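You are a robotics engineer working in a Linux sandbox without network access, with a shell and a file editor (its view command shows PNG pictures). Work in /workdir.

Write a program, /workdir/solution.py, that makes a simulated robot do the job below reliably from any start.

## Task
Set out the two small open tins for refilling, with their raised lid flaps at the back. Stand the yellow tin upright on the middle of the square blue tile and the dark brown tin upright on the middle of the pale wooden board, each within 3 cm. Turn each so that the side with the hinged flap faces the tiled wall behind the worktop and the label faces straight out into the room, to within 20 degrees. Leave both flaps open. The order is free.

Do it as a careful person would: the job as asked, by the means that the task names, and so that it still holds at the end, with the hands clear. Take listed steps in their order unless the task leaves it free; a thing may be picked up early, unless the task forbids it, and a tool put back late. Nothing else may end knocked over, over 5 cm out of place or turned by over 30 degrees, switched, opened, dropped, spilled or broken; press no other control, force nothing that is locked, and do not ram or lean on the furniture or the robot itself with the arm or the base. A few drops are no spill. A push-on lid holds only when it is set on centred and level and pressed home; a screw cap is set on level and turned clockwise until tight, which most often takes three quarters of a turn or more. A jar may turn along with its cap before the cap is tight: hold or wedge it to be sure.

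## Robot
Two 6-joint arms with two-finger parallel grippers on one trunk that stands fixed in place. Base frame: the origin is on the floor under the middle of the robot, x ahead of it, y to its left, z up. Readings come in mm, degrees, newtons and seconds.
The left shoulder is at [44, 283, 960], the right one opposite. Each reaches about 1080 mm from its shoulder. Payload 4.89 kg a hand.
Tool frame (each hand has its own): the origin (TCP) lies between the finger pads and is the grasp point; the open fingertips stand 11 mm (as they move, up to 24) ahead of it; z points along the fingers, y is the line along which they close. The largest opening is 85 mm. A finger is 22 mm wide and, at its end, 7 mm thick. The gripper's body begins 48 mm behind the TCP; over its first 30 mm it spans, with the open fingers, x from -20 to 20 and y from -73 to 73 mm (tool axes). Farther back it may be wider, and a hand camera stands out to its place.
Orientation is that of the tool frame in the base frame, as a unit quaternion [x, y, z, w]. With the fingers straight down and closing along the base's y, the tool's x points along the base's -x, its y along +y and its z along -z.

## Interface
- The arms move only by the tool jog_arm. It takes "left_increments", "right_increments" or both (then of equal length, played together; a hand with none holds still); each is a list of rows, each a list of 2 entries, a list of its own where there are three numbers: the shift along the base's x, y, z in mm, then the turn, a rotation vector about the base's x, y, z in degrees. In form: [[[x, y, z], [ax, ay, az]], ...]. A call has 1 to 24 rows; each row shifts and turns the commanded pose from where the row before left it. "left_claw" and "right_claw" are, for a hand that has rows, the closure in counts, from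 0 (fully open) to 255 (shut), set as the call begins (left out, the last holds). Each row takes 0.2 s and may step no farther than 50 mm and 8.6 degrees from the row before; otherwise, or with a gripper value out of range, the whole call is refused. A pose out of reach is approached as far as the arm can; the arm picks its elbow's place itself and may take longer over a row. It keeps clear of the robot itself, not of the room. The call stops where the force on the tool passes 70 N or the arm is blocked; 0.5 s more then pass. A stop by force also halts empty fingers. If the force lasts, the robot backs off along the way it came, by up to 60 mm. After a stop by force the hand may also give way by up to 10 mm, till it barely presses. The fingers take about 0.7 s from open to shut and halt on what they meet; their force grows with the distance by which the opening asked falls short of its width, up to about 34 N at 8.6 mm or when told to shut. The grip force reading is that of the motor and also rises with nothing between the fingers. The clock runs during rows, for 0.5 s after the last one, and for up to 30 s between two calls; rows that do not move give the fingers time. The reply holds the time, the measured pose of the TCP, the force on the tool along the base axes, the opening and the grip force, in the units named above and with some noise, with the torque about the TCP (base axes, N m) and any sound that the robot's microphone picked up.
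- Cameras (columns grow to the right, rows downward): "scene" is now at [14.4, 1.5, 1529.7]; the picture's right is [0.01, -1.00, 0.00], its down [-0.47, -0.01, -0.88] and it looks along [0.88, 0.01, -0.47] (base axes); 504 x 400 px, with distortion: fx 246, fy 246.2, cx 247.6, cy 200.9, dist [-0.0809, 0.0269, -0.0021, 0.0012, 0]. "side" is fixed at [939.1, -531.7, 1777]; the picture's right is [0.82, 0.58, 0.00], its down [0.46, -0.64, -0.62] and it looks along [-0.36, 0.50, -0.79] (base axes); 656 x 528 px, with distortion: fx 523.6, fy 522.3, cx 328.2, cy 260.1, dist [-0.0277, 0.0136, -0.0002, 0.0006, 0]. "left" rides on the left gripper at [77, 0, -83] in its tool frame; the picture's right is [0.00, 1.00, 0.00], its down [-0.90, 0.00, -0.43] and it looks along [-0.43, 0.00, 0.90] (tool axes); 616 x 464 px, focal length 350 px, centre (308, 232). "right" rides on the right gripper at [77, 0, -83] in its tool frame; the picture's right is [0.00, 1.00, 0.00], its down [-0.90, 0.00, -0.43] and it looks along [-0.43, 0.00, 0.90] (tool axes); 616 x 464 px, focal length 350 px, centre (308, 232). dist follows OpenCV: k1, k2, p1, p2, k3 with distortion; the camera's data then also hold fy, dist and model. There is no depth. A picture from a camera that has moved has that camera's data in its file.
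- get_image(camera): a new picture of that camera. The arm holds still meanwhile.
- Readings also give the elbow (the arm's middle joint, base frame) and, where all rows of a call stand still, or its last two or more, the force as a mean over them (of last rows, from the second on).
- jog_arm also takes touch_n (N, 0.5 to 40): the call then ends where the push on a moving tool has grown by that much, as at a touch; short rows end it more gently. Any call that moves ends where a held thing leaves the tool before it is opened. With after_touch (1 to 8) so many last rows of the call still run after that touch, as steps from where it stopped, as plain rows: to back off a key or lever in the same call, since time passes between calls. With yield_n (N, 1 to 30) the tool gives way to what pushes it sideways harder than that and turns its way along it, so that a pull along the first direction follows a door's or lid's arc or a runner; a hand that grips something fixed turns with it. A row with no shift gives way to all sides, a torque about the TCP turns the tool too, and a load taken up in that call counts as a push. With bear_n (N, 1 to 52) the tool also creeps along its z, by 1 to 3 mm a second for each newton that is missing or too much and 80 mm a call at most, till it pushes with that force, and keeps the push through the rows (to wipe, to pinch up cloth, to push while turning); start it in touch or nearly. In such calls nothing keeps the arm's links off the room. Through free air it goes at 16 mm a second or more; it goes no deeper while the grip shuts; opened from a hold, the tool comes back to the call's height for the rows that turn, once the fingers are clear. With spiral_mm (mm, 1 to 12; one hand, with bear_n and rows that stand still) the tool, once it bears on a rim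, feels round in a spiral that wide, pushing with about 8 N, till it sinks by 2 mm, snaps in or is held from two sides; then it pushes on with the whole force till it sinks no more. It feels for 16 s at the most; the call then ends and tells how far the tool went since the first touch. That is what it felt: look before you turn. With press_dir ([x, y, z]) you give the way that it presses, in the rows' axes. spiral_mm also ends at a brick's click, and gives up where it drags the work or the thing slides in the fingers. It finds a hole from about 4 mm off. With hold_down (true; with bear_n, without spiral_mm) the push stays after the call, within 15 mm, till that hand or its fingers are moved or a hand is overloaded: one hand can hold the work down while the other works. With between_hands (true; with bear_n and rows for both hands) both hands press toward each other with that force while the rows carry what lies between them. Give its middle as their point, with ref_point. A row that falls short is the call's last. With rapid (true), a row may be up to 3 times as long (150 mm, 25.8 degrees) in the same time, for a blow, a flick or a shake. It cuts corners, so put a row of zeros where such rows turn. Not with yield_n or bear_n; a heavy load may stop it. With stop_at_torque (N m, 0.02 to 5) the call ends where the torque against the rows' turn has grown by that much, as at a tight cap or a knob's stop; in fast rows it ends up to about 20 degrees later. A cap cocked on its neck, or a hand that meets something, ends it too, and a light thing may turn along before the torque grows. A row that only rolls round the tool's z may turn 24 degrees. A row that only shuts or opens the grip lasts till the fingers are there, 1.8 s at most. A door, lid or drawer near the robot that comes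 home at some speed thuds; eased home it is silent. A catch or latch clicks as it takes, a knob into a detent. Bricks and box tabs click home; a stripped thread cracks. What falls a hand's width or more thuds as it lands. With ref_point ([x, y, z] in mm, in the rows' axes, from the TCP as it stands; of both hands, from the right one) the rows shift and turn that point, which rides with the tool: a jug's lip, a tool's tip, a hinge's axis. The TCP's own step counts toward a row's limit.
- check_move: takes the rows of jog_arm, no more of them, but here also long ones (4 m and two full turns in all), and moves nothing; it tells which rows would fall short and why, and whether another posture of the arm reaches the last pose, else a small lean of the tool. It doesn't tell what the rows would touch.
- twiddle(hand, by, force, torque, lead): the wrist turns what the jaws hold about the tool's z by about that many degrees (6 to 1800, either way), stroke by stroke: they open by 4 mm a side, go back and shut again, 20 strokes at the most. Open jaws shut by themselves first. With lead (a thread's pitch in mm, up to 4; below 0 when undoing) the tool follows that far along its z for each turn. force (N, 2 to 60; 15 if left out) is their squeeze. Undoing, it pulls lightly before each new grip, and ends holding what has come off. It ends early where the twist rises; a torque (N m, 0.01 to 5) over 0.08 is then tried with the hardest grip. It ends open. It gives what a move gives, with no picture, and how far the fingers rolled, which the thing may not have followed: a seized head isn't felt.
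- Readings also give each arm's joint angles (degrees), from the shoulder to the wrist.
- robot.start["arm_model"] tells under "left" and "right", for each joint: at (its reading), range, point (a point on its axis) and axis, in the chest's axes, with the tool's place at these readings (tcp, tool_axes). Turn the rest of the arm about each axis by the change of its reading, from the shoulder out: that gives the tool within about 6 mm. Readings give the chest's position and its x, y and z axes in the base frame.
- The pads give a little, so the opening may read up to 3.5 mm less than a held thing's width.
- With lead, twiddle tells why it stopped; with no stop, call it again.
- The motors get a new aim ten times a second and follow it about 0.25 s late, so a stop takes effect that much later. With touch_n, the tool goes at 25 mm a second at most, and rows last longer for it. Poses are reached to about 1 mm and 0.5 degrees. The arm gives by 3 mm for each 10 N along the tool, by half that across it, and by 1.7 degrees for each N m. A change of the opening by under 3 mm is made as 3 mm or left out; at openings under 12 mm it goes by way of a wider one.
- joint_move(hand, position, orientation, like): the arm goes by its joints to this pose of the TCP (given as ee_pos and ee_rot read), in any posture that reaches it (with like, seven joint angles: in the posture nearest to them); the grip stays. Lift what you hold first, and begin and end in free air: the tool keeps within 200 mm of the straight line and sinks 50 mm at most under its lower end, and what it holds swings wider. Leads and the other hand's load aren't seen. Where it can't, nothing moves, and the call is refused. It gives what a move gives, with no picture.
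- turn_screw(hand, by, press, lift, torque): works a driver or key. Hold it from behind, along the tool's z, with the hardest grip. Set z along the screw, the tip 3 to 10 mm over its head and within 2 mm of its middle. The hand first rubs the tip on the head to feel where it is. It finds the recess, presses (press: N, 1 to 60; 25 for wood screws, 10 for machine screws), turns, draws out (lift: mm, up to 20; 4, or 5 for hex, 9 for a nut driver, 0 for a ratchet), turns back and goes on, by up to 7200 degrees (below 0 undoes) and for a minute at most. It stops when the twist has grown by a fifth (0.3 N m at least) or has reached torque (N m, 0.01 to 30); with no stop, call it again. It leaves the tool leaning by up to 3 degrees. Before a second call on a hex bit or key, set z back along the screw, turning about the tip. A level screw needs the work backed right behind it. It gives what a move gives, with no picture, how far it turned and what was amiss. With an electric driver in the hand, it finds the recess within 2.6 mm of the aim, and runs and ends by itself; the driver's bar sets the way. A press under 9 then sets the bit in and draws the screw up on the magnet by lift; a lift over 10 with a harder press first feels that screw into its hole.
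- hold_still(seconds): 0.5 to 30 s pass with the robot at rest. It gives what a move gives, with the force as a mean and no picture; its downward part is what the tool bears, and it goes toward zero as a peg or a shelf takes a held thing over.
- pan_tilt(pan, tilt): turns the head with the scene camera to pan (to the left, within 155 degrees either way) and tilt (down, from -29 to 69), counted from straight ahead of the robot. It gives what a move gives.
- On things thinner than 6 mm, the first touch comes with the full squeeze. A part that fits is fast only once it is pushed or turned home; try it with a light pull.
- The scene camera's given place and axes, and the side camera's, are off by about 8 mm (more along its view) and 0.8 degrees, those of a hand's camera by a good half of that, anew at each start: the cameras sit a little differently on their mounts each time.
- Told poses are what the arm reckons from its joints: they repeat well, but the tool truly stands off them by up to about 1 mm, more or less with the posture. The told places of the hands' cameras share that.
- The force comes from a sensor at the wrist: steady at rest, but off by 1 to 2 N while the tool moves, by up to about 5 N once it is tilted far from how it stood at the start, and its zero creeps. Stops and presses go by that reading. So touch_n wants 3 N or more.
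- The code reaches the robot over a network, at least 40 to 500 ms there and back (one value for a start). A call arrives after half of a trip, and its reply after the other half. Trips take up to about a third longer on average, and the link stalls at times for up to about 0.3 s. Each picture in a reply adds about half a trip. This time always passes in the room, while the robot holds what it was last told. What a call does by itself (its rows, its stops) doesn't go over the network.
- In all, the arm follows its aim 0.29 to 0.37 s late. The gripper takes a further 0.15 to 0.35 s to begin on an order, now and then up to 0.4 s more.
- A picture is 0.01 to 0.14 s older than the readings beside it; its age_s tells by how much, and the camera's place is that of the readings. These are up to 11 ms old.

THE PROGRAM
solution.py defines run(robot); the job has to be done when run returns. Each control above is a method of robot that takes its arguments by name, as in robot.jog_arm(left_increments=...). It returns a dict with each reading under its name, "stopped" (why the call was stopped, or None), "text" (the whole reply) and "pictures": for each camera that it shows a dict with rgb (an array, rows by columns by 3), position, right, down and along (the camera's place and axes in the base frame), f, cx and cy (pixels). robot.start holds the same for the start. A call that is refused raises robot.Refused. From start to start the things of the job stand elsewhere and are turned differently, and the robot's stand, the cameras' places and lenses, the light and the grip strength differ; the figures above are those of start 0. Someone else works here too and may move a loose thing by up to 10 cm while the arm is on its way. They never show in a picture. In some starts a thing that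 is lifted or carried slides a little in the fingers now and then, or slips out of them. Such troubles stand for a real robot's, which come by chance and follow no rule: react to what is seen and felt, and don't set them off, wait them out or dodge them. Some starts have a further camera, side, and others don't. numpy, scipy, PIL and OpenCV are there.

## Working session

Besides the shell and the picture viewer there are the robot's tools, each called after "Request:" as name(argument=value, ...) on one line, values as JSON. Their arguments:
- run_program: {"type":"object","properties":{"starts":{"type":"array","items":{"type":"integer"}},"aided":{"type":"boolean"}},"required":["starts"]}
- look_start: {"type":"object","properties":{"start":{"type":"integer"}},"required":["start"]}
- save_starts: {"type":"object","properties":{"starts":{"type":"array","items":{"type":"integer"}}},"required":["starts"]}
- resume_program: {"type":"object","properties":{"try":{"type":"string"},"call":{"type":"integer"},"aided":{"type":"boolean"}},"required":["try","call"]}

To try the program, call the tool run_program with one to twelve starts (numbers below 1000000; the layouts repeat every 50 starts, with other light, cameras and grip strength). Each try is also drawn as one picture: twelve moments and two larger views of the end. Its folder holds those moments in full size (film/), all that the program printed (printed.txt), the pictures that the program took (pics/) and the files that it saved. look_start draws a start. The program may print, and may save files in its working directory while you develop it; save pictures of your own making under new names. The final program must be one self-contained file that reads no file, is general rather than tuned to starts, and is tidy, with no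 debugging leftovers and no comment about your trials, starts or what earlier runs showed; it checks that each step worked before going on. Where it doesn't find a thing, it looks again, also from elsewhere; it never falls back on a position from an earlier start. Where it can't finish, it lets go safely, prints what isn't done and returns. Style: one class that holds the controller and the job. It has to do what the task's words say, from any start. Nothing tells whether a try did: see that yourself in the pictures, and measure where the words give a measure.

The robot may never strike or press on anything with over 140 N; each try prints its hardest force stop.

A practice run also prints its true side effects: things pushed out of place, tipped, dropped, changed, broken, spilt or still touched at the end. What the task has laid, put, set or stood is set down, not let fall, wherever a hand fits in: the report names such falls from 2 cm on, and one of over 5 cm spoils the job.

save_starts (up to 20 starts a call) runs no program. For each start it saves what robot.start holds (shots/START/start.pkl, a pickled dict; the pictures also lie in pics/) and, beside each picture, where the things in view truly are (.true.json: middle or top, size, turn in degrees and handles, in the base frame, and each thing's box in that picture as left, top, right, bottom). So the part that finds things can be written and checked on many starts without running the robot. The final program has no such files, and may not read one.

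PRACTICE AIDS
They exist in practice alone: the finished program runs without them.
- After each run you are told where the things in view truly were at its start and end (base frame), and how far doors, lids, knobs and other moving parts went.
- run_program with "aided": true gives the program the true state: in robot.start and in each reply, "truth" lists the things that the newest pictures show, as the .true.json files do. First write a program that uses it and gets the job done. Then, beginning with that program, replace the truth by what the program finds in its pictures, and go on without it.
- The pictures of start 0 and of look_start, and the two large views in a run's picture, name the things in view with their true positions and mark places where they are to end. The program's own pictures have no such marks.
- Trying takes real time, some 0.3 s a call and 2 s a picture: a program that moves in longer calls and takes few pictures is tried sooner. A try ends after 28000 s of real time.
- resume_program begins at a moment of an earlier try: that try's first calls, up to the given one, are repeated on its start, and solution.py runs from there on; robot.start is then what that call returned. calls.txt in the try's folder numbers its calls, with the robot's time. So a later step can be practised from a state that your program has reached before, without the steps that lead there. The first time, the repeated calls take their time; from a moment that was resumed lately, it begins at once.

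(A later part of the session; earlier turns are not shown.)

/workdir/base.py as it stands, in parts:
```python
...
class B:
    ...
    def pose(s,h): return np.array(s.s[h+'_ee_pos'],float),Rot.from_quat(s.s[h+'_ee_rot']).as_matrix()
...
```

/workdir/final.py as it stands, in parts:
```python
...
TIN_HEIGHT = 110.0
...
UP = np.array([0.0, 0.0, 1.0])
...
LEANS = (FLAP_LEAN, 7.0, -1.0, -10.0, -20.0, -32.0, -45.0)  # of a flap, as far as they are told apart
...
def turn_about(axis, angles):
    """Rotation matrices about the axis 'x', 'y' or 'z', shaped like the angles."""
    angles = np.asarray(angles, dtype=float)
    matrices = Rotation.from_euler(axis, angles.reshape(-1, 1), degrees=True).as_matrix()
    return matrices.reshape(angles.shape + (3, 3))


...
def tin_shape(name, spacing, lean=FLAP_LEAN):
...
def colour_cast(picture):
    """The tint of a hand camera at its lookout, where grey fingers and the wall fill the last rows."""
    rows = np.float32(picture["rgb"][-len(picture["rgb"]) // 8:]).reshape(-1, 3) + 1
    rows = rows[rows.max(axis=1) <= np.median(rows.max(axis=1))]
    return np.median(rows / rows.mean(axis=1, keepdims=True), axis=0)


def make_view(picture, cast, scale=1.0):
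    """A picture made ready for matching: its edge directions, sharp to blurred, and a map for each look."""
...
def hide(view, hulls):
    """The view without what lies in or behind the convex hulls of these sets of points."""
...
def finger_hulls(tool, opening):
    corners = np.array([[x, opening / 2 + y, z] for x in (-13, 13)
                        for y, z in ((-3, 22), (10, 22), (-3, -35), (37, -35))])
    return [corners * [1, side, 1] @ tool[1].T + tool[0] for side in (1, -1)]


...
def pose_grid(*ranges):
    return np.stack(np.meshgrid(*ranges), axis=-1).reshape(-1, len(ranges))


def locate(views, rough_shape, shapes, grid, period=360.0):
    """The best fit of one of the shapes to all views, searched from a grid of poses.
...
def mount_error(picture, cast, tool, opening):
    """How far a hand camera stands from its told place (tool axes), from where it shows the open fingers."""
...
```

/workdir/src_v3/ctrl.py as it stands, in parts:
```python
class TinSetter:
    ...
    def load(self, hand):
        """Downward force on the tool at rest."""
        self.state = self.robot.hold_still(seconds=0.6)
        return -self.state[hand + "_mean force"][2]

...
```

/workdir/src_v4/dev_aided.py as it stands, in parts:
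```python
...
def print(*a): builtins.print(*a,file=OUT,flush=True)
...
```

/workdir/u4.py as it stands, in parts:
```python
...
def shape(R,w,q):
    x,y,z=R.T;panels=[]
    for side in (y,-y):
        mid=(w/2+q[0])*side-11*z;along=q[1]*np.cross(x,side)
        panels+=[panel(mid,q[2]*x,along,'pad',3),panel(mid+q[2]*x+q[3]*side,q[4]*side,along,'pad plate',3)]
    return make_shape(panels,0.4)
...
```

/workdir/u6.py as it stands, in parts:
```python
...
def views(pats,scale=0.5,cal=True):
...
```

Request:
run_program(starts=[18,13,1,6,16,25,27,29,3,9,22,24])

```text
start 18: the program ran to its end; ended at 264 s after 138 calls; force stops 0; side effects: none; picture: runs/019_start18/film.png
truly, at the start (base frame, mm): kitchen caddy middle [689.0, 325.0, 955.0], turned -106.0 degrees; floured board middle [810.0, 20.0, 906.0], turned 180.0 degrees; kitchen caddy middle [911.0, -242.0, 955.0], turned 94.0 degrees; tile trivet middle [727.0, -213.0, 906.0], turned -175.0 degrees; kitchen caddy lid middle [746.0, 308.0, 1056.0], turned to 105.0 degrees (shut 0.0, open 105.0); kitchen caddy lid middle [852.0, -247.0, 1056.0], turned to 105.0 degrees (shut 0.0, open 105.0); capsule coffee machine brew lever middle [913.0, 311.0, 1123.0], turned to -24.0 degrees (shut -24.0, open 24.0); capsule coffee machine power button middle [921.0, 377.0, 1128.0], slid to -0.0 (shut 0.0, open 4.0)
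truly, at the end (base frame, mm): kitchen caddy middle [811.0, 26.0, 967.0], turned -90.0 degrees; floured board middle [810.0, 20.0, 906.0], turned 180.0 degrees; kitchen caddy middle [724.0, -215.0, 967.0], turned -90.0 degrees; tile trivet middle [727.0, -213.0, 906.0], turned -175.0 degrees; kitchen caddy lid middle [784.0, -215.0, 1068.0], turned to 105.0 degrees (shut 0.0, open 105.0); capsule coffee machine brew lever middle [913.0, 311.0, 1123.0], turned to -24.0 degrees (shut -24.0, open 24.0)
truly, parts that move: kitchen caddy lid turns from 0 (shut) to 105 (open) degrees: 105 at the start, 105 to 105 on the way, 105 at the end; kitchen caddy lid turns from 0 (shut) to 105 (open) degrees: 105 at the start, 105 to 105 on the way, 105 at the end; capsule coffee machine brew lever turns from -24 (shut) to 24 (open) degrees: -24 at the start, -24 to -24 on the way, -24 at the end; capsule coffee machine power button slides from 0 (shut) to 4 (open) mm: -0 at the start, -0 to -0 on the way, -0 at the end; microwave time dial turns from 0 (shut) to 330 (open) degrees: 0 at the start, 0 to 0 on the way, 0 at the end; capsule coffee machine lid turns from 0 (shut) to 80 (open) degrees: -0 at the start, -0 to -0 on the way, -0 at the end; kitchen caddy lid turns from 0 (shut) to 105 (open) degrees: 105 at the start, 105 to 105 on the way, 105 at the end; kitchen caddy lid turns from 0 (shut) to 105 (open) degrees: 105 at the start, 105 to 105 on the way, 105 at the end
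The hand did not meet the brown tin where it was seen; looking again.
The brown tin did not arrive in the fingers; looking again.
Done: the yellow tin stands on the tile.
Done: the brown tin stands on the board.

start 13: the program ran to its end; ended at 297 s after 144 calls; force stops 0; side effects: none; picture: runs/019_start13/film.png
truly, at the start (base frame, mm): kitchen caddy middle [794.0, 411.0, 955.0], turned -47.0 degrees; floured board middle [860.0, 20.0, 906.0], turned 180.0 degrees; kitchen caddy middle [848.0, -399.0, 955.0], turned 178.0 degrees; tile trivet middle [966.0, -209.0, 906.0], turned -81.0 degrees; kitchen caddy lid middle [846.0, -459.0, 1056.0], turned to 105.0 degrees (shut 0.0, open 105.0)
truly, at the end (base frame, mm): kitchen caddy middle [864.0, 19.0, 967.0], turned -89.0 degrees; floured board middle [860.0, 20.0, 906.0], turned 180.0 degrees; kitchen caddy middle [972.0, -206.0, 967.0], turned -91.0 degrees; tile trivet middle [966.0, -209.0, 906.0], turned -81.0 degrees
truly, parts that move: kitchen caddy lid turns from 0 (shut) to 105 (open) degrees: 105 at the start, 104.7 to 105 on the way, 105 at the end; kitchen caddy lid turns from 0 (shut) to 105 (open) degrees: 105 at the start, 105 to 105 on the way, 105 at the end; capsule coffee machine power button slides from 0 (shut) to 4 (open) mm: -0 at the start, -0 to -0 on the way, -0 at the end; capsule coffee machine brew lever turns from -24 (shut) to 24 (open) degrees: -24 at the start, -24 to -24 on the way, -24 at the end; microwave time dial turns from 0 (shut) to 330 (open) degrees: 0 at the start, 0 to 0 on the way, 0 at the end; capsule coffee machine lid turns from 0 (shut) to 80 (open) degrees: -0 at the start, -0 to -0 on the way, -0 at the end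; microwave start button slides from 0 (shut) to 2 (open) mm: -0 at the start, -0 to -0 on the way, -0 at the end; kitchen caddy lid turns from 0 (shut) to 105 (open) degrees: 105 at the start, 105 to 105 on the way, 105 at the end
The yellow tin did not arrive in the fingers; looking again.
The brown tin did not arrive in the fingers; looking again.
The brown tin did not arrive in the fingers; looking again.
Done: the yellow tin stands on the tile.
Done: the brown tin stands on the board.

start 1: the program ran to its end; ended at 216 s after 106 calls; force stops 0; side effects: none; picture: runs/019_start1/film.png
truly, at the start (base frame, mm): kitchen caddy middle [756.0, 375.0, 955.0], turned -167.0 degrees; floured board middle [860.0, 20.0, 906.0], turned 180.0 degrees; kitchen caddy middle [889.0, -444.0, 955.0], turned -91.0 degrees; tile trivet middle [920.0, -209.0, 906.0], turned 79.0 degrees; kitchen caddy lid middle [770.0, 317.0, 1056.0], turned to 105.0 degrees (shut 0.0, open 105.0); kitchen caddy lid middle [948.0, -445.0, 1056.0], turned to 105.0 degrees (shut 0.0, open 105.0); gas cooker oven lamp button middle [659.0, -555.0, 822.0], slid to -0.0 (shut 0.0, open 4.0)
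truly, at the end (base frame, mm): kitchen caddy middle [863.0, 26.0, 967.0], turned -89.0 degrees; floured board middle [860.0, 20.0, 906.0], turned 180.0 degrees; kitchen caddy middle [918.0, -207.0, 967.0], turned -90.0 degrees; tile trivet middle [920.0, -209.0, 906.0], turned 79.0 degrees
truly, parts that move: kitchen caddy lid turns from 0 (shut) to 105 (open) degrees: 105 at the start, 105 to 105 on the way, 105 at the end; kitchen caddy lid turns from 0 (shut) to 105 (open) degrees: 105 at the start, 105 to 105 on the way, 105 at the end; gas cooker oven lamp button slides from 0 (shut) to 4 (open) mm: -0 at the start, -0 to -0 on the way, -0 at the end; kitchen caddy lid turns from 0 (shut) to 105 (open) degrees: 105 at the start, 104.3 to 105 on the way, 104.5 at the end; capsule coffee machine power button slides from 0 (shut) to 4 (open) mm: -0 at the start, -0 to -0 on the way, -0 at the end; capsule coffee machine brew lever turns from -24 (shut) to 24 (open) degrees: -24 at the start, -24 to -24 on the way, -24 at the end; microwave time dial turns from 0 (shut) to 330 (open) degrees: 0 at the start, 0 to 0 on the way, 0 at the end; capsule coffee machine lid turns from 0 (shut) to 80 (open) degrees: -0 at the start, -0 to -0 on the way, -0 at the end
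The brown tin did not arrive in the fingers; looking again.
Done: the yellow tin stands on the tile.
Done: the brown tin stands on the board.

start 6: the program ran to its end; ended at 218 s after 112 calls; force stops 0; side effects: none; picture: runs/019_start6/film.png
truly, at the start (base frame, mm): kitchen caddy middle [768.0, 343.0, 955.0], turned 84.0 degrees; floured board middle [860.0, 20.0, 906.0], turned 180.0 degrees; kitchen caddy middle [784.0, -438.0, 955.0], turned -78.0 degrees; tile trivet middle [996.0, -282.0, 906.0], turned 115.0 degrees; kitchen caddy lid middle [709.0, 349.0, 1056.0], turned to 105.0 degrees (shut 0.0, open 105.0); kitchen caddy lid middle [842.0, -426.0, 1056.0], turned to 105.0 degrees (shut 0.0, open 105.0)
truly, at the end (base frame, mm): kitchen caddy middle [859.0, 23.0, 967.0], turned -90.0 degrees; floured board middle [860.0, 20.0, 906.0], turned 180.0 degrees; kitchen caddy middle [995.0, -284.0, 967.0], turned -89.0 degrees; tile trivet middle [996.0, -282.0, 906.0], turned 115.0 degrees
truly, parts that move: kitchen caddy lid turns from 0 (shut) to 105 (open) degrees: 105 at the start, 105 to 105 on the way, 105 at the end; kitchen caddy lid turns from 0 (shut) to 105 (open) degrees: 105 at the start, 105 to 105 on the way, 105 at the end; capsule coffee machine brew lever turns from -24 (shut) to 24 (open) degrees: -24 at the start, -24 to -24 on the way, -24 at the end; capsule coffee machine power button slides from 0 (shut) to 4 (open) mm: -0 at the start, -0 to -0 on the way, -0 at the end; microwave time dial turns from 0 (shut) to 330 (open) degrees: 0 at the start, 0 to 0 on the way, 0 at the end; capsule coffee machine lid turns from 0 (shut) to 80 (open) degrees: -0 at the start, -0 to -0 on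 the way, -0 at the end; gas cooker oven lamp button slides from 0 (shut) to 4 (open) mm: -0 at the start, -0 to -0 on the way, -0 at the end; gas cooker large ring knob turns from 0 (shut) to 160 (open) degrees: -0 at the start, -0 to -0 on the way, -0 at the end
The brown tin did not arrive in the fingers; looking again.
Done: the yellow tin stands on the tile.
Done: the brown tin stands on the board.

start 16: the program ran to its end; ended at 266 s after 151 calls; force stops 0; side effects: none; picture: runs/019_start16/film.png
truly, at the start (base frame, mm): kitchen caddy middle [766.0, 193.0, 955.0], turned 122.0 degrees; floured board middle [824.0, -16.0, 906.0], turned -179.0 degrees; kitchen caddy middle [751.0, -383.0, 955.0], turned -131.0 degrees; tile trivet middle [958.0, -338.0, 906.0], turned -131.0 degrees; kitchen caddy lid middle [796.0, -422.0, 1056.0], turned to 105.0 degrees (shut 0.0, open 105.0)
truly, at the end (base frame, mm): kitchen caddy middle [827.0, -16.0, 967.0], turned -90.0 degrees; floured board middle [824.0, -16.0, 906.0], turned -179.0 degrees; kitchen caddy middle [956.0, -341.0, 967.0], turned -90.0 degrees; tile trivet middle [958.0, -338.0, 906.0], turned -131.0 degrees
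truly, parts that move: kitchen caddy lid turns from 0 (shut) to 105 (open) degrees: 105 at the start, 104.7 to 105 on the way, 105 at the end; kitchen caddy lid turns from 0 (shut) to 105 (open) degrees: 105 at the start, 105 to 105 on the way, 105 at the end; kitchen caddy lid turns from 0 (shut) to 105 (open) degrees: 105 at the start, 105 to 105 on the way, 105 at the end; capsule coffee machine brew lever turns from -24 (shut) to 24 (open) degrees: -24 at the start, -24 to -24 on the way, -24 at the end; capsule coffee machine power button slides from 0 (shut) to 4 (open) mm: -0 at the start, -0 to -0 on the way, -0 at the end; capsule coffee machine lid turns from 0 (shut) to 80 (open) degrees: -0 at the start, -0 to -0 on the way, -0 at the end; gas cooker oven lamp button slides from 0 (shut) to 4 (open) mm: -0 at the start, -0 to -0 on the way, -0 at the end; gas cooker large ring knob turns from 0 (shut) to 160 (open) degrees: -0 at the start, -0 to -0 on the way, -0 at the end
The hand did not meet the brown tin where it was seen; looking again.
The brown tin did not arrive in the fingers; looking again.
The brown tin did not arrive in the fingers; looking again.
Done: the yellow tin stands on the tile.
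Done: the brown tin stands on the board.

start 25: the program ran to its end; ended at 246 s after 115 calls; force stops 0; side effects: none; picture: runs/019_start25/film.png
truly, at the start (base frame, mm): kitchen caddy middle [761.0, 337.0, 955.0], turned 75.0 degrees; floured board middle [860.0, 20.0, 906.0], turned 180.0 degrees; kitchen caddy middle [838.0, -417.0, 955.0], turned 100.0 degrees; tile trivet middle [986.0, -185.0, 906.0], turned 175.0 degrees; kitchen caddy lid middle [779.0, -427.0, 1056.0], turned to 105.0 degrees (shut 0.0, open 105.0); kitchen caddy lid middle [704.0, 352.0, 1056.0], turned to 105.0 degrees (shut 0.0, open 105.0); gas cooker oven lamp button middle [659.0, -555.0, 822.0], slid to -0.0 (shut 0.0, open 4.0)
truly, at the end (base frame, mm): kitchen caddy middle [856.0, 21.0, 967.0], turned -90.0 degrees; floured board middle [860.0, 20.0, 906.0], turned 180.0 degrees; kitchen caddy middle [984.0, -184.0, 967.0], turned -90.0 degrees; tile trivet middle [986.0, -185.0, 906.0], turned 175.0 degrees
truly, parts that move: kitchen caddy lid turns from 0 (shut) to 105 (open) degrees: 105 at the start, 105 to 105 on the way, 105 at the end; kitchen caddy lid turns from 0 (shut) to 105 (open) degrees: 105 at the start, 105 to 105 on the way, 105 at the end; gas cooker oven lamp button slides from 0 (shut) to 4 (open) mm: -0 at the start, -0 to -0 on the way, -0 at the end; capsule coffee machine brew lever turns from -24 (shut) to 24 (open) degrees: -24 at the start, -24 to -24 on the way, -24 at the end; capsule coffee machine power button slides from 0 (shut) to 4 (open) mm: -0 at the start, -0 to -0 on the way, -0 at the end; microwave time dial turns from 0 (shut) to 330 (open) degrees: 0 at the start, 0 to 0 on the way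, 0 at the end; capsule coffee machine lid turns from 0 (shut) to 80 (open) degrees: -0 at the start, -0 to -0 on the way, -0 at the end; gas cooker large ring knob turns from 0 (shut) to 160 (open) degrees: 0 at the start, 0 to 0 on the way, 0 at the end
Done: the yellow tin stands on the tile.
Done: the brown tin stands on the board.

start 27: the program ran to its end; ended at 201 s after 87 calls; force stops 0; side effects: none; picture: runs/019_start27/film.png
truly, at the start (base frame, mm): kitchen caddy middle [812.0, 383.0, 955.0], turned 51.0 degrees; floured board middle [841.0, -2.0, 906.0], turned 7.0 degrees; kitchen caddy middle [798.0, -430.0, 955.0], turned -137.0 degrees; tile trivet middle [993.0, -341.0, 906.0], turned 107.0 degrees; kitchen caddy lid middle [838.0, -474.0, 1056.0], turned to 105.0 degrees (shut 0.0, open 105.0)
truly, at the end (base frame, mm): kitchen caddy middle [836.0, 4.0, 967.0], turned -90.0 degrees; floured board middle [841.0, -2.0, 906.0], turned 7.0 degrees; kitchen caddy middle [997.0, -341.0, 967.0], turned -90.0 degrees; tile trivet middle [993.0, -341.0, 906.0], turned 107.0 degrees
truly, parts that move: kitchen caddy lid turns from 0 (shut) to 105 (open) degrees: 105 at the start, 105 to 105 on the way, 105 at the end; kitchen caddy lid turns from 0 (shut) to 105 (open) degrees: 105 at the start, 105 to 105 on the way, 105 at the end; kitchen caddy lid turns from 0 (shut) to 105 (open) degrees: 105 at the start, 105 to 105 on the way, 105 at the end; capsule coffee machine power button slides from 0 (shut) to 4 (open) mm: -0 at the start, -0 to -0 on the way, -0 at the end; capsule coffee machine brew lever turns from -24 (shut) to 24 (open) degrees: -24 at the start, -24 to -24 on the way, -24 at the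 end; microwave time dial turns from 0 (shut) to 330 (open) degrees: 0 at the start, 0 to 0 on the way, 0 at the end; capsule coffee machine lid turns from 0 (shut) to 80 (open) degrees: -0 at the start, -0 to -0 on the way, -0 at the end; microwave start button slides from 0 (shut) to 2 (open) mm: -0 at the start, -0 to -0 on the way, -0 at the end
Done: the yellow tin stands on the tile.
Done: the brown tin stands on the board.

start 29: the program ran to its end; ended at 231 s after 120 calls; force stops 0; side effects: none; picture: runs/019_start29/film.png
truly, at the start (base frame, mm): kitchen caddy middle [758.0, 380.0, 955.0], turned -27.0 degrees; floured board middle [924.0, -7.0, 906.0], turned 90.0 degrees; kitchen caddy middle [886.0, -430.0, 955.0], turned -96.0 degrees; tile trivet middle [880.0, -220.0, 906.0], turned -180.0 degrees; kitchen caddy lid middle [784.0, 433.0, 1056.0], turned to 105.0 degrees (shut 0.0, open 105.0); capsule coffee machine brew lever middle [963.0, 311.0, 1123.0], turned to -24.0 degrees (shut -24.0, open 24.0); capsule coffee machine power button middle [971.0, 377.0, 1128.0], slid to -0.0 (shut 0.0, open 4.0)
truly, at the end (base frame, mm): kitchen caddy middle [918.0, -1.0, 967.0], turned -90.0 degrees; floured board middle [924.0, -7.0, 906.0], turned 90.0 degrees; kitchen caddy middle [875.0, -218.0, 967.0], turned -90.0 degrees; tile trivet middle [880.0, -220.0, 906.0], turned 180.0 degrees
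truly, parts that move: kitchen caddy lid turns from 0 (shut) to 105 (open) degrees: 105 at the start, 105 to 105 on the way, 105 at the end; capsule coffee machine brew lever turns from -24 (shut) to 24 (open) degrees: -24 at the start, -24 to -24 on the way, -24 at the end; capsule coffee machine power button slides from 0 (shut) to 4 (open) mm: -0 at the start, -0 to -0 on the way, -0 at the end; microwave time dial turns from 0 (shut) to 330 (open) degrees: 0 at the start, 0 to 0 on the way, 0 at the end; capsule coffee machine lid turns from 0 (shut) to 80 (open) degrees: -0 at the start, -0 to -0 on the way, -0 at the end; kitchen caddy lid turns from 0 (shut) to 105 (open) degrees: 105 at the start, 105 to 105 on the way, 105 at the end; gas cooker large ring knob turns from 0 (shut) to 160 (open) degrees: 0 at the start, 0 to 0 on the way, 0 at the end; gas cooker second ring knob turns from 0 (shut) to 160 (open) degrees: 0 at the start, 0 to 0 on the way, 0 at the end
The yellow tin did not arrive in the fingers; looking again.
The hand did not meet the yellow tin where it was seen; looking again.
Done: the yellow tin stands on the tile.
Done: the brown tin stands on the board.

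start 3: the program ran to its end; ended at 223 s after 130 calls; force stops 0; side effects: none; picture: runs/019_start3/film.png
truly, at the start (base frame, mm): kitchen caddy middle [752.0, 276.0, 955.0], turned 22.0 degrees; floured board middle [810.0, 20.0, 906.0], turned 180.0 degrees; kitchen caddy middle [909.0, -391.0, 955.0], turned 96.0 degrees; tile trivet middle [751.0, -205.0, 906.0], turned 137.0 degrees; kitchen caddy lid middle [850.0, -397.0, 1056.0], turned to 105.0 degrees (shut 0.0, open 105.0); kitchen caddy lid middle [730.0, 331.0, 1056.0], turned to 105.0 degrees (shut 0.0, open 105.0); gas cooker oven lamp button middle [609.0, -555.0, 822.0], slid to -0.0 (shut 0.0, open 4.0); gas cooker large ring knob middle [602.0, -640.0, 834.0], turned to 0.0 degrees (shut 0.0, open 160.0)
truly, at the end (base frame, mm): kitchen caddy middle [808.0, 23.0, 967.0], turned -90.0 degrees; floured board middle [810.0, 20.0, 906.0], turned 180.0 degrees; kitchen caddy middle [752.0, -205.0, 967.0], turned -90.0 degrees; tile trivet middle [751.0, -205.0, 906.0], turned 137.0 degrees; kitchen caddy lid middle [810.0, -205.0, 1068.0], turned to 103.8 degrees (shut 0.0, open 105.0); capsule coffee machine brew lever middle [913.0, 311.0, 1123.0], turned to -24.0 degrees (shut -24.0, open 24.0)
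truly, parts that move: kitchen caddy lid turns from 0 (shut) to 105 (open) degrees: 105 at the start, 105 to 105 on the way, 105 at the end; kitchen caddy lid turns from 0 (shut) to 105 (open) degrees: 105 at the start, 105 to 105 on the way, 105 at the end; gas cooker oven lamp button slides from 0 (shut) to 4 (open) mm: -0 at the start, -0 to -0 on the way, -0 at the end; gas cooker large ring knob turns from 0 (shut) to 160 (open) degrees: 0 at the start, 0 to 0 on the way, 0 at the end; capsule coffee machine brew lever turns from -24 (shut) to 24 (open) degrees: -24 at the start, -24 to -24 on the way, -24 at the end; capsule coffee machine power button slides from 0 (shut) to 4 (open) mm: -0 at the start, -0 to -0 on the way, -0 at the end; capsule coffee machine lid turns from 0 (shut) to 80 (open) degrees: -0 at the start, -0 to -0 on the way, -0 at the end; microwave time dial turns from 0 (shut) to 330 (open) degrees: 0 at the start, 0 to 0 on the way, 0 at the end
The brown tin did not arrive in the fingers; looking again.
Done: the yellow tin stands on the tile.
Done: the brown tin stands on the board.

start 9: the program ran to its end; ended at 192 s after 97 calls; force stops 0; side effects: none; picture: runs/019_start9/film.png
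truly, at the start (base frame, mm): kitchen caddy middle [745.0, 215.0, 955.0], turned -105.0 degrees; floured board middle [860.0, -30.0, 906.0], turned -180.0 degrees; kitchen caddy middle [897.0, -455.0, 955.0], turned 85.0 degrees; tile trivet middle [778.0, -245.0, 906.0], turned 105.0 degrees; kitchen caddy lid middle [802.0, 199.0, 1056.0], turned to 105.0 degrees (shut 0.0, open 105.0); kitchen caddy lid middle [838.0, -450.0, 1056.0], turned to 105.0 degrees (shut 0.0, open 105.0); capsule coffee machine brew lever middle [963.0, 261.0, 1123.0], turned to -24.0 degrees (shut -24.0, open 24.0)
truly, at the end (base frame, mm): kitchen caddy middle [852.0, -33.0, 967.0], turned -90.0 degrees; floured board middle [860.0, -30.0, 906.0], turned -180.0 degrees; kitchen caddy middle [775.0, -241.0, 967.0], turned -90.0 degrees; tile trivet middle [778.0, -245.0, 906.0], turned 105.0 degrees; kitchen caddy lid middle [834.0, -241.0, 1068.0], turned to 105.0 degrees (shut 0.0, open 105.0)
truly, parts that move: kitchen caddy lid turns from 0 (shut) to 105 (open) degrees: 105 at the start, 105 to 105 on the way, 105 at the end; kitchen caddy lid turns from 0 (shut) to 105 (open) degrees: 105 at the start, 105 to 105 on the way, 105 at the end; capsule coffee machine brew lever turns from -24 (shut) to 24 (open) degrees: -24 at the start, -24 to -24 on the way, -24 at the end; capsule coffee machine power button slides from 0 (shut) to 4 (open) mm: -0 at the start, -0 to -0 on the way, -0 at the end; capsule coffee machine lid turns from 0 (shut) to 80 (open) degrees: -0 at the start, -0 to -0 on the way, -0 at the end; gas cooker oven lamp button slides from 0 (shut) to 4 (open) mm: -0 at the start, -0 to -0 on the way, -0 at the end; gas cooker large ring knob turns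 from 0 (shut) to 160 (open) degrees: -0 at the start, -0 to -0 on the way, -0 at the end; gas cooker second ring knob turns from 0 (shut) to 160 (open) degrees: -0 at the start, -0 to -0 on the way, -0 at the end
Done: the yellow tin stands on the tile.
Done: the brown tin stands on the board.

start 22: the program ran to its end; ended at 186 s after 99 calls; force stops 0; side effects: none; picture: runs/019_start22/film.png
truly, at the start (base frame, mm): kitchen caddy middle [778.0, 397.0, 955.0], turned -112.0 degrees; floured board middle [806.0, 44.0, 906.0], turned -58.0 degrees; kitchen caddy middle [969.0, -372.0, 955.0], turned 101.0 degrees; tile trivet middle [800.0, -259.0, 906.0], turned 100.0 degrees
truly, at the end (base frame, mm): kitchen caddy middle [803.0, 40.0, 967.0], turned -90.0 degrees; floured board middle [806.0, 44.0, 906.0], turned -58.0 degrees; kitchen caddy middle [803.0, -263.0, 967.0], turned -90.0 degrees; tile trivet middle [800.0, -259.0, 906.0], turned 100.0 degrees; kitchen caddy lid middle [862.0, -263.0, 1068.0], turned to 105.0 degrees (shut 0.0, open 105.0); kitchen caddy lid middle [862.0, 40.0, 1068.0], turned to 105.0 degrees (shut 0.0, open 105.0)
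truly, parts that move: kitchen caddy lid turns from 0 (shut) to 105 (open) degrees: 105 at the start, 105 to 105 on the way, 105 at the end; capsule coffee machine power button slides from 0 (shut) to 4 (open) mm: -0 at the start, -0 to -0 on the way, -0 at the end; capsule coffee machine brew lever turns from -24 (shut) to 24 (open) degrees: -24 at the start, -24 to -24 on the way, -24 at the end; microwave time dial turns from 0 (shut) to 330 (open) degrees: 0 at the start, 0 to 0 on the way, 0 at the end; capsule coffee machine lid turns from 0 (shut) to 80 (open) degrees: -0 at the start, -0 to -0 on the way, -0 at the end; microwave start button slides from 0 (shut) to 2 (open) mm: -0 at the start, -0 to -0 on the way, -0 at the end; kitchen caddy lid turns from 0 (shut) to 105 (open) degrees: 105 at the start, 105 to 105 on the way, 105 at the end; gas cooker oven lamp button slides from 0 (shut) to 4 (open) mm: -0 at the start, -0 to -0 on the way, -0 at the end
Done: the yellow tin stands on the tile.
Done: the brown tin stands on the board.

start 24: the program ran to its end; ended at 268 s after 139 calls; force stops 0; side effects: none; picture: runs/019_start24/film.png
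truly, at the start (base frame, mm): kitchen caddy middle [799.0, 377.0, 955.0], turned 161.0 degrees; floured board middle [824.0, 10.0, 906.0], turned 172.0 degrees; kitchen caddy middle [983.0, -384.0, 955.0], turned 127.0 degrees; tile trivet middle [860.0, -210.0, 906.0], turned -104.0 degrees; kitchen caddy lid middle [780.0, 321.0, 1056.0], turned to 105.0 degrees (shut 0.0, open 105.0)
truly, at the end (base frame, mm): kitchen caddy middle [823.0, 7.0, 967.0], turned -90.0 degrees; floured board middle [824.0, 10.0, 906.0], turned 173.0 degrees; kitchen caddy middle [858.0, -208.0, 967.0], turned -90.0 degrees; tile trivet middle [860.0, -210.0, 906.0], turned -104.0 degrees
truly, parts that move: kitchen caddy lid turns from 0 (shut) to 105 (open) degrees: 105 at the start, 105 to 105 on the way, 105 at the end; capsule coffee machine power button slides from 0 (shut) to 4 (open) mm: -0 at the start, -0 to -0 on the way, -0 at the end; capsule coffee machine brew lever turns from -24 (shut) to 24 (open) degrees: -24 at the start, -24 to -24 on the way, -24 at the end; microwave time dial turns from 0 (shut) to 330 (open) degrees: 0 at the start, 0 to 0 on the way, 0 at the end; capsule coffee machine lid turns from 0 (shut) to 80 (open) degrees: -0 at the start, -0 to -0 on the way, -0 at the end; microwave start button slides from 0 (shut) to 2 (open) mm: -0 at the start, -0 to -0 on the way, -0 at the end; microwave stop button slides from 0 (shut) to 2 (open) mm: -0 at the start, -0 to -0 on the way, -0 at the end; kitchen caddy lid turns from 0 (shut) to 105 (open) degrees: 105 at the start, 105 to 105 on the way, 105 at the end
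The hand did not meet the yellow tin where it was seen; looking again.
Done: the yellow tin stands on the tile.
Done: the brown tin stands on the board.
```

```bash
cd /workdir && for s in 3 13 16 18 29; do echo == $s; grep -B5 -A5 'CARRY False\|PICK_UP False' runs/019_start$s/dev.txt | cut -c1-170; done | head -150
```

```text
== 3
    jog_arm left 4 {} t 129.9 [766.6, 237.5, 1015.1] F [0.7, 0.3, -2.3] w 2.9 
PICK_UP True
    jog_arm left 4 {'touch_n': 4} t 131.4 [768.5, 237.8, 1000.3] F [-0.2, 0.4, -2.0] w 2.9 
    jog_arm left 7 {'touch_n': 8} t 135.9 [744.2, 162.6, 1014.4] F [0.4, 0.1, -0.3] w 3.6 
    jog_arm left 3 {'touch_n': 4} t 137.5 [744.7, 163.1, 1003.5] F [0.0, 0.2, 0.6] w 2.9 STOP stopped in row 3 (left hand): the force on the tool changed by as much as wa
CARRY False
    jog_arm left 7 {'touch_n': 4} t 138.5 [744.6, 163.1, 1003.4] F [0.0, 0.1, 0.4] w 2.9 STOP stopped in row 2 (left hand): the force on the tool changed by as much as wa
    jog_arm left 3 {'left_claw': 135} t 140.5 [744.6, 163.1, 1003.4] F [0.08, 0.14, 0.44] w 40.0 
    jog_arm left 3 {} t 141.8 [744.2, 163.1, 1046.0] F [0.6, -0.1, 0.0] w 40.0 
    pic 15
      fit brown tin 1 9801 [755. 208. 900.  78.] 15.0 s 0.71 m 0.43 w 0.71
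== 13
    jog_arm right 7 {'touch_n': 5} t 29.9 [798.0, -404.2, 979.6] F [0.7, 1.4, 0.8] w 40.0 
    jog_arm right 3 {'right_claw': 255} t 31.9 [798.0, -404.2, 979.8] F [0.47, 1.02, 0.83] w 3.2 
    jog_arm right 4 {} t 33.8 [797.6, -403.4, 1018.1] F [-0.1, -0.3, 2.0] w 2.7 
PICK_UP True
    jog_arm right 4 {'touch_n': 4} t 35.0 [797.6, -403.1, 1018.0] F [0.4, 0.7, 0.9] w 2.7 STOP stopped in row 2 (right hand): the force on the tool changed by as much as 
CARRY False
    jog_arm right 10 {'touch_n': 4} t 36.2 [797.6, -403.1, 1018.0] F [0.2, 0.9, 1.6] w 2.7 STOP stopped in row 2 (right hand): the force on the tool changed by as much as
    jog_arm right 3 {'right_claw': 135} t 38.1 [797.6, -403.2, 1018.1] F [0.55, 0.77, 0.39] w 40.0 
    jog_arm right 3 {} t 39.6 [797.5, -403.4, 1048.5] F [0.5, 0.8, 0.2] w 40.0 
    pic 5
      fit yellow tin 1 9801 [ 852. -397.  900.  -92.] 15.0 s 0.64 m 0.28 w 0.64
--
    jog_arm left 4 {'touch_n': 4} t 158.0 [766.1, 452.5, 999.8] F [0.4, -1.2, -2.4] w 2.7 
    jog_arm left 7 {'touch_n': 8} t 164.5 [776.2, 329.1, 1015.0] F [0.2, -1.2, -2.6] w 2.7 
    jog_arm left 4 {'touch_n': 4} t 166.2 [776.6, 328.8, 999.2] F [0.1, -0.7, -2.8] w 2.7 
    jog_arm left 4 {'touch_n': 8} t 170.2 [782.7, 266.0, 1016.1] F [-0.5, -0.9, -0.7] w 2.7 
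    jog_arm left 4 {'touch_n': 4} t 171.5 [782.7, 265.9, 1016.2] F [-0.3, -1.3, -1.6] w 2.7 STOP stopped in row 3 (left hand): the force on the tool changed by as much as
CARRY False
    jog_arm left 10 {'touch_n': 4} t 172.7 [783.1, 266.4, 1016.5] F [0.0, -1.5, -1.8] w 2.7 STOP stopped in row 3 (left hand): the force on the tool changed by as much as
    jog_arm left 3 {'left_claw': 135} t 174.8 [783.1, 266.3, 1016.6] F [0.37, -1.28, -0.78] w 40.0 
    jog_arm left 2 {} t 176.2 [783.0, 266.6, 1045.4] F [0.2, -2.0, -0.9] w 40.0 
    pic 15
      fit brown tin 1 9801 [802. 218. 900.  22.] 15.0 s 0.58 m 0.36 w 0.58
--
    jog_arm left 3 {'touch_n': 4} t 217.6 [762.5, 130.2, 1002.7] F [-0.5, -0.6, -1.0] w 2.7 
    jog_arm left 2 {'touch_n': 8} t 219.9 [760.5, 110.8, 1017.0] F [-1.1, -0.9, -1.2] w 2.7 
    jog_arm left 3 {'touch_n': 4} t 221.4 [761.3, 111.3, 1002.4] F [-0.7, -0.9, -1.6] w 2.7 
    jog_arm left 8 {'touch_n': 8} t 228.2 [800.3, 19.7, 1017.9] F [-2.9, -1.1, 3.9] w 2.7 
    jog_arm left 4 {'touch_n': 4} t 229.5 [800.6, 19.9, 1017.9] F [-0.7, -1.0, 2.3] w 2.7 STOP stopped in row 2 (left hand): the force on the tool changed by as much as w
CARRY False
    jog_arm left 10 {'touch_n': 4} t 230.9 [800.5, 20.0, 1017.9] F [-0.6, -1.7, 1.4] w 2.7 STOP stopped in row 2 (left hand): the force on the tool changed by as much as 
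    jog_arm left 3 {'left_claw': 135} t 233.0 [800.5, 20.0, 1017.8] F [-0.96, -1.32, 1.21] w 40.0 
    jog_arm left 3 {} t 234.5 [800.3, 19.9, 1060.5] F [-1.1, -1.6, 1.0] w 40.0 
    pic 19
      fit brown tin 1 9801 [847.  19. 912.   1.] 15.0 s 0.70 m 0.22 w 0.70
== 16
    jog_arm left 7 {'touch_n': 5} t 116.5 [800.9, 294.6, 978.4] F [0.3, -0.1, 0.7] w 40.0 
    jog_arm left 3 {'left_claw': 255} t 118.5 [800.9, 294.6, 978.4] F [0.41, 0.15, 0.75] w 2.8 
    jog_arm left 4 {} t 120.0 [801.3, 295.0, 1015.2] F [0.4, 0.2, -2.3] w 2.8 
PICK_UP True
    jog_arm left 4 {'touch_n': 4} t 121.6 [801.6, 295.2, 1004.2] F [0.1, 0.8, -1.4] w 2.8 STOP stopped in row 4 (left hand): the force on the tool changed by as much as w
CARRY False
    jog_arm left 7 {'touch_n': 4} t 122.7 [800.7, 295.0, 1004.0] F [0.3, 0.5, -1.4] w 2.8 STOP stopped in row 3 (left hand): the force on the tool changed by as much as w
    jog_arm left 3 {'left_claw': 135} t 125.0 [800.7, 295.0, 1004.1] F [0.37, 0.37, 0.23] w 40.0 
    jog_arm left 3 {} t 126.3 [800.8, 294.9, 1045.1] F [0.3, 0.3, 0.0] w 40.0 
    pic 14
      fit brown tin 1 9801 [ 769.  268.  900. -141.] 15.0 s 0.68 m 0.28 w 0.68
--
    jog_arm left 3 {'touch_n': 4} t 201.1 [765.6, 34.1, 1000.6] F [0.0, 0.0, -2.1] w 2.8 
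    jog_arm left 2 {'touch_n': 8} t 202.7 [762.2, 29.1, 1014.8] F [0.1, 0.0, -2.6] w 2.8 
    jog_arm left 3 {'touch_n': 4} t 204.0 [762.2, 29.2, 1000.5] F [0.2, 0.2, -2.3] w 2.8 
    jog_arm left 12 {'touch_n': 8} t 207.6 [738.6, -13.2, 1014.0] F [0.2, 0.5, -2.4] w 2.8 
    jog_arm left 3 {'touch_n': 4} t 209.3 [738.6, -14.0, 1003.1] F [0.1, 0.4, -2.1] w 2.8 STOP stopped in row 3 (left hand): the force on the tool changed by as much as w
CARRY False
    jog_arm left 7 {'touch_n': 4} t 210.3 [738.6, -14.2, 1002.5] F [-0.5, 0.2, -2.6] w 2.8 STOP stopped in row 2 (left hand): the force on the tool changed by as much as 
    jog_arm left 3 {'left_claw': 135} t 212.0 [738.7, -14.2, 1002.6] F [-0.26, 0.31, -0.52] w 40.0 
    jog_arm left 4 {} t 213.5 [738.4, -14.1, 1057.7] F [-0.1, 0.5, -0.6] w 40.0 
    pic 18
      fit brown tin 1 9801 [786. -14. 912.   2.] 15.0 s 0.69 m 0.24 w 0.69
== 18
    jog_arm left 4 {} t 163.1 [666.4, 416.1, 1015.1] F [-0.4, 0.3, -2.9] w 2.8 
PICK_UP True
    jog_arm left 4 {'touch_n': 4} t 164.7 [666.3, 415.0, 999.4] F [-0.3, 0.4, -2.1] w 2.8 
    jog_arm left 8 {'touch_n': 8} t 171.6 [690.9, 306.6, 1015.7] F [-0.1, 0.9, -2.6] w 2.8 
    jog_arm left 4 {'touch_n': 4} t 172.9 [691.4, 306.9, 1012.9] F [-0.2, 0.3, -1.6] w 2.8 STOP stopped in row 3 (left hand): the force on the tool changed by as much as 
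CARRY False
    jog_arm left 9 {'touch_n': 4} t 174.1 [691.4, 306.9, 1012.8] F [-0.4, 0.4, -2.1] w 2.8 STOP stopped in row 3 (left hand): the force on the tool changed by as much as 
    jog_arm left 3 {'left_claw': 135} t 175.9 [690.6, 307.1, 1013.0] F [-0.27, 0.05, -0.76] w 40.0 
    jog_arm left 3 {} t 177.3 [690.7, 306.9, 1046.2] F [-0.6, 0.1, -1.1] w 40.0 
    pic 18
      fit brown tin 1 9801 [737. 306. 900. -15.] 15.0 s 0.75 m 0.35 w 0.75
== 29
    jog_arm right 7 {'touch_n': 5} t 27.5 [841.9, -429.2, 978.1] F [0.1, -0.2, 0.1] w 40.3 
    jog_arm right 3 {'right_claw': 255} t 29.5 [841.9, -429.2, 978.2] F [0.08, -0.27, 0.46] w 2.9 
    jog_arm right 4 {} t 31.1 [841.2, -428.8, 1013.5] F [0.1, 0.5, -2.9] w 2.9 
PICK_UP True
    jog_arm right 3 {'touch_n': 4} t 32.5 [841.5, -428.8, 1007.7] F [0.0, -0.3, 0.5] w 2.9 STOP stopped in row 3 (right hand): the force on the tool changed by as much as
CARRY False
    jog_arm right 8 {'touch_n': 4} t 33.6 [841.5, -428.8, 1007.7] F [-0.2, -0.3, 1.2] w 2.9 STOP stopped in row 3 (right hand): the force on the tool changed by as much a
    jog_arm right 3 {'right_claw': 135} t 35.6 [841.5, -428.8, 1007.7] F [0.07, -0.37, 0.24] w 40.1 
    jog_arm right 3 {} t 37.0 [841.4, -428.7, 1045.9] F [0.3, 0.1, -0.4] w 40.1 
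    pic 5
      fit yellow tin 1 9801 [ 884. -432.  900.   -3.] 15.0 s 0.76 m 0.41 w 0.76
```

View /workdir/runs/019_start13/film.png

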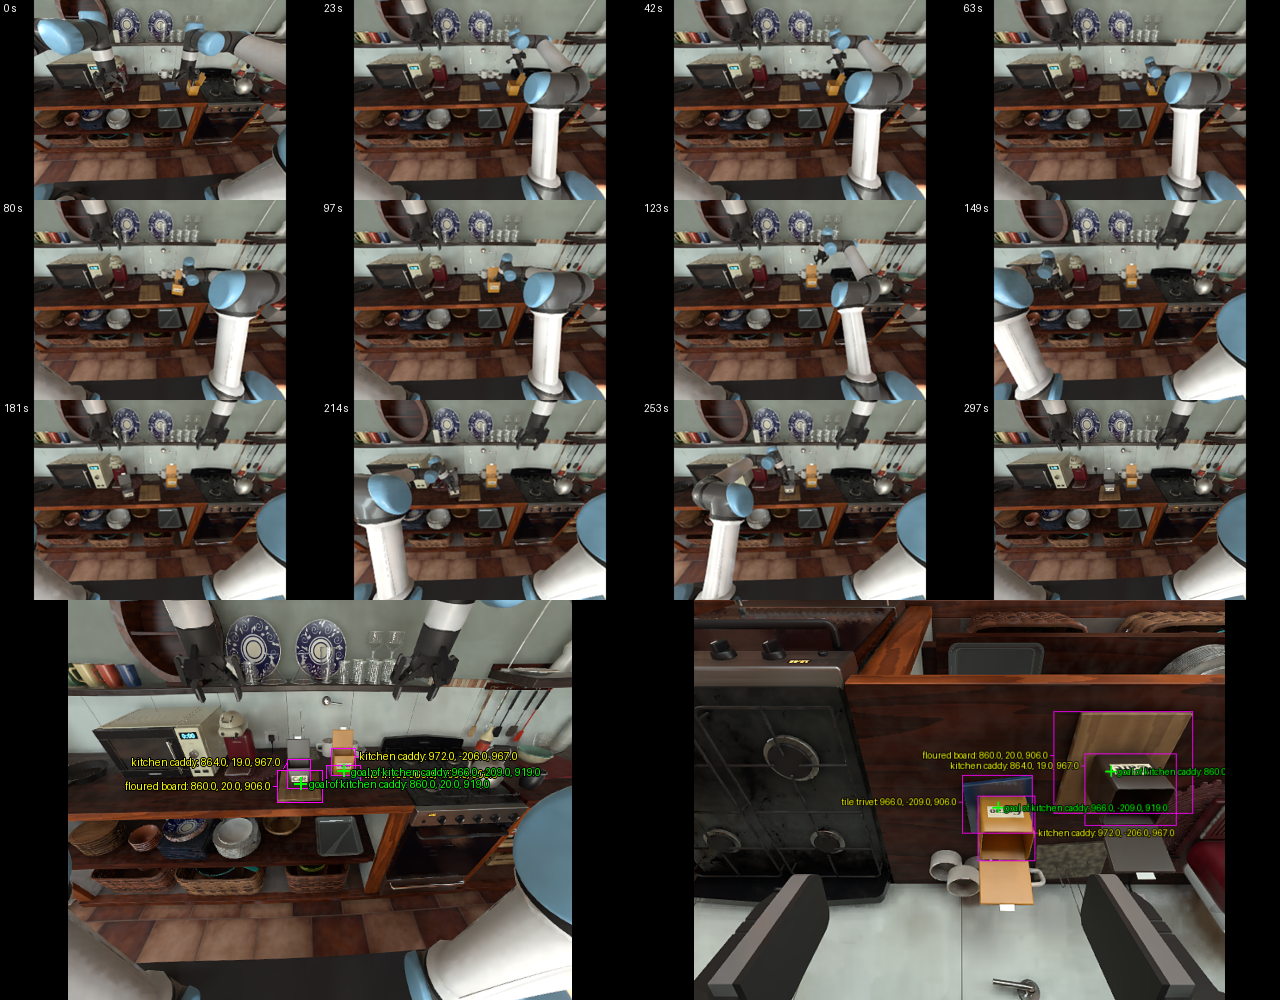

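```bash
cd /workdir && ls; ls runs/019_start13 | head; cat > tilttest.py <<'EOF'
import pickle,sys,numpy as np,time
exec(open('final.py').read())
np.set_printoptions(precision=2,suppress=True,linewidth=200)
def tipped(shape,direction,angle=12.):
    turn=np.float32(turn_about("z",direction)@turn_about("y",angle)@turn_about("z",-direction))
    rim=np.float32(TIN_HEIGHT*UP)
    return shape._replace(points=(shape.points-rim)@turn.T+rim,normals=shape.normals@turn.T,tangents=shape.tangents@turn.T)
L=pickle.load(open(sys.argv[1]+'/log.pkl','rb'))
def tool(p):
    h=p['cam'];return np.array(p['read'][h+'_ee_pos']),Rotation.from_quat(p['read'][h+'_ee_rot']).as_matrix()
cast=mount=None;views=[]
for i,p in enumerate(L):
    if i<int(sys.argv[2]) or p['cam']!='left': continue
    t=tool(p);op=p['read']['left_grip_width']
    if op<80: continue
    if t[0][2]>1370:
        cast=colour_cast(p);mount=mount_error(p,cast,t,op);views=[]
    if cast is None: continue
    v=make_view(p,cast);v=hide(v._replace(position=v.position+t[1]@mount),finger_hulls(t,op));views.append(v)
    if len(views)==1:
        grid=pose_grid(685+np.arange(20,480,14.),v.position[1]+np.arange(-450,450,14.),906.,np.arange(-180,180,12.))
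    name='brown tin'
    t0=time.time();a=locate(views[-2:],tin_shape(name,38),[tin_shape(name,22,l) for l in LEANS],grid);t1=time.time()
    b=locate(views[-2:],tin_shape(name,38),[tipped(tin_shape(name,22),d) for d in range(0,360,45)],grid)
    tr=[(x['centre'],x['yaw']+90,x['tilt']) for x in p['truth'] or [] if x['name']=='kitchen caddy' and x['centre'][1]>-100]
    print(i,len(views),tr,'\n   up',a.pose.round(),a.lean,'%.2f %.2f %.2f'%a[2:],' tilt',b.pose.round(),'%.2f %.2f %.2f'%b[2:],'%.1f'%(t1-t0))
EOF
python tilttest.py runs/017_start4 17; python tilttest.py runs/017_start14 19 | head -12
```

```text
base.py
data.py
dev.txt
dv.py
final.py
g1.py
geo.py
inhand.py
lib.py
loads.py
m1.py
mk.sh
mont.py
pics
plantest.py
res.py
runs
shots
slips.py
solution.py
src
src_v1
src_v2
src_v3
src_v4
start0
t1.py
t10.py
t11.py
t12.py
t2.py
t3.py
t4.py
t5.py
t6.py
t7.py
t8.py
t9.py
tab.py
u1.py
u2.py
u3.py
u4.py
u4b.py
u5.pkl
u5.py
u6.py
u7.py
u8.py
u9.py
v
w1.py
w2.py
calls.txt
dev.txt
film
film.png
log.pkl
pics
printed.txt
solution.py
17 1 [([755.0, 168.0, 963.0], 129.0, 12)] 
   up [746. 177. 906. -50.] -32.0 0.39 0.01 0.41  tilt [747. 175. 906. 130.] 0.57 0.12 0.57 0.4
18 2 [([755.0, 168.0, 963.0], 129.0, 12)] 
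   up [746. 177. 906. -50.] -32.0 0.41 0.03 0.41  tilt [747. 176. 906. 128.] 0.59 0.17 0.57 0.9
19 3 [([755.0, 168.0, 963.0], 129.0, 12)] 
   up [1095.  506.  906. -145.] 15.0 0.51 0.06 0.36  tilt [747. 177. 906. 127.] 0.63 0.14 0.61 0.9
20 4 [([755.0, 168.0, 963.0], 129.0, 12)] 
   up [749. 174. 906. 134.] 15.0 0.40 0.01 0.21  tilt [747. 178. 906. 127.] 0.54 0.11 0.28 1.2
21 1 [([755.0, 168.0, 963.0], 129.0, 12)] 
   up [756. 152. 906.  42.] -20.0 0.42 0.01 0.44  tilt [746. 175. 906. 131.] 0.60 0.19 0.60 0.7
22 2 [([755.0, 168.0, 963.0], 129.0, 12)] 
   up [748. 172. 906. 130.] 15.0 0.44 0.07 0.38  tilt [746. 176. 906. 129.] 0.64 0.27 0.60 1.0
23 3 [([755.0, 168.0, 963.0], 129.0, 12)] 
   up [1056.  508.  906. -136.] 15.0 0.55 0.03 0.54  tilt [748. 177. 906. 127.] 0.66 0.16 0.65 0.9
24 4 [([755.0, 168.0, 963.0], 129.0, 12)] 
   up [752. 171. 906. -45.] -20.0 0.40 0.00 0.24  tilt [748. 176. 906. 127.] 0.54 0.12 0.27 0.9
25 1 [([755.0, 168.0, 963.0], 129.0, 12)] 
   up [750. 172. 906. 134.] 7.0 0.49 0.01 0.51  tilt [746. 176. 906. 125.] 0.69 0.15 0.69 0.5
26 2 [([755.0, 168.0, 963.0], 129.0, 12)] 
   up [750. 172. 906. 134.] 7.0 0.38 0.01 0.00  tilt [746. 176. 906. 125.] 0.54 0.12 0.00 1.0
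27 3 [([755.0, 168.0, 963.0], 129.0, 12)] 
   up [747. 175. 906. 134.] 15.0 0.36 0.02 0.00  tilt [748. 176. 906. 127.] 0.54 0.14 0.00 1.1
28 4 [([755.0, 168.0, 963.0], 129.0, 12)] 
   up [1070.  476.  906. -155.] 7.0 0.38 0.00 0.30  tilt [747. 176. 906. 128.] 0.65 0.23 0.61 0.9
29 1 [([755.0, 168.0, 963.0], 129.0, 12)] 
   up [1128.  542.  906.  -56.] 15.0 0.58 0.05 0.58  tilt [744. 175. 906. 127.] 0.67 0.08 0.67 0.4
30 2 [([755.0, 168.0, 963.0], 129.0, 12)] 
   up [744. 175. 906. 131.] 15.0 0.41 0.06 0.00  tilt [744. 175. 906. 127.] 0.52 0.13 0.00 1.1
31 3 [([755.0, 168.0, 963.0], 129.0, 12)] 
   up [750. 171. 906. 137.] 15.0 0.36 0.01 0.00  tilt [747. 175. 906. 127.] 0.49 0.13 0.00 1.1
32 4 [([755.0, 168.0, 963.0], 129.0, 12)] 
   up [1093.  500.  906. -146.] 15.0 0.44 0.02 0.22  tilt [746. 176. 906. 128.] 0.63 0.22 0.62 1.0
19 1 [([779.0, 100.0, 963.0], -30.0, 8)] 
   up [782. 104. 906. -24.] 15.0 0.73 0.20 0.73  tilt [780. 109. 906. -32.] 0.70 0.16 0.72 0.4
20 2 [([779.0, 100.0, 963.0], -30.0, 8)] 
   up [784. 106. 906. -25.] 15.0 0.70 0.17 0.67  tilt [781. 109. 906. -32.] 0.68 0.13 0.69 1.0
23 1 [([860.0, -25.0, 967.0], 1.0, 0)] 
   up [867. -29. 906.   0.] 15.0 0.69 0.24 0.69  tilt [868. -21. 906. -13.] 0.51 0.03 0.53 0.4
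24 2 [([860.0, -25.0, 967.0], 1.0, 0)] 
   up [865. -26. 906.   1.] 15.0 0.76 0.34 0.69  tilt [865. -21. 906.  -8.] 0.60 0.20 0.53 1.0
```

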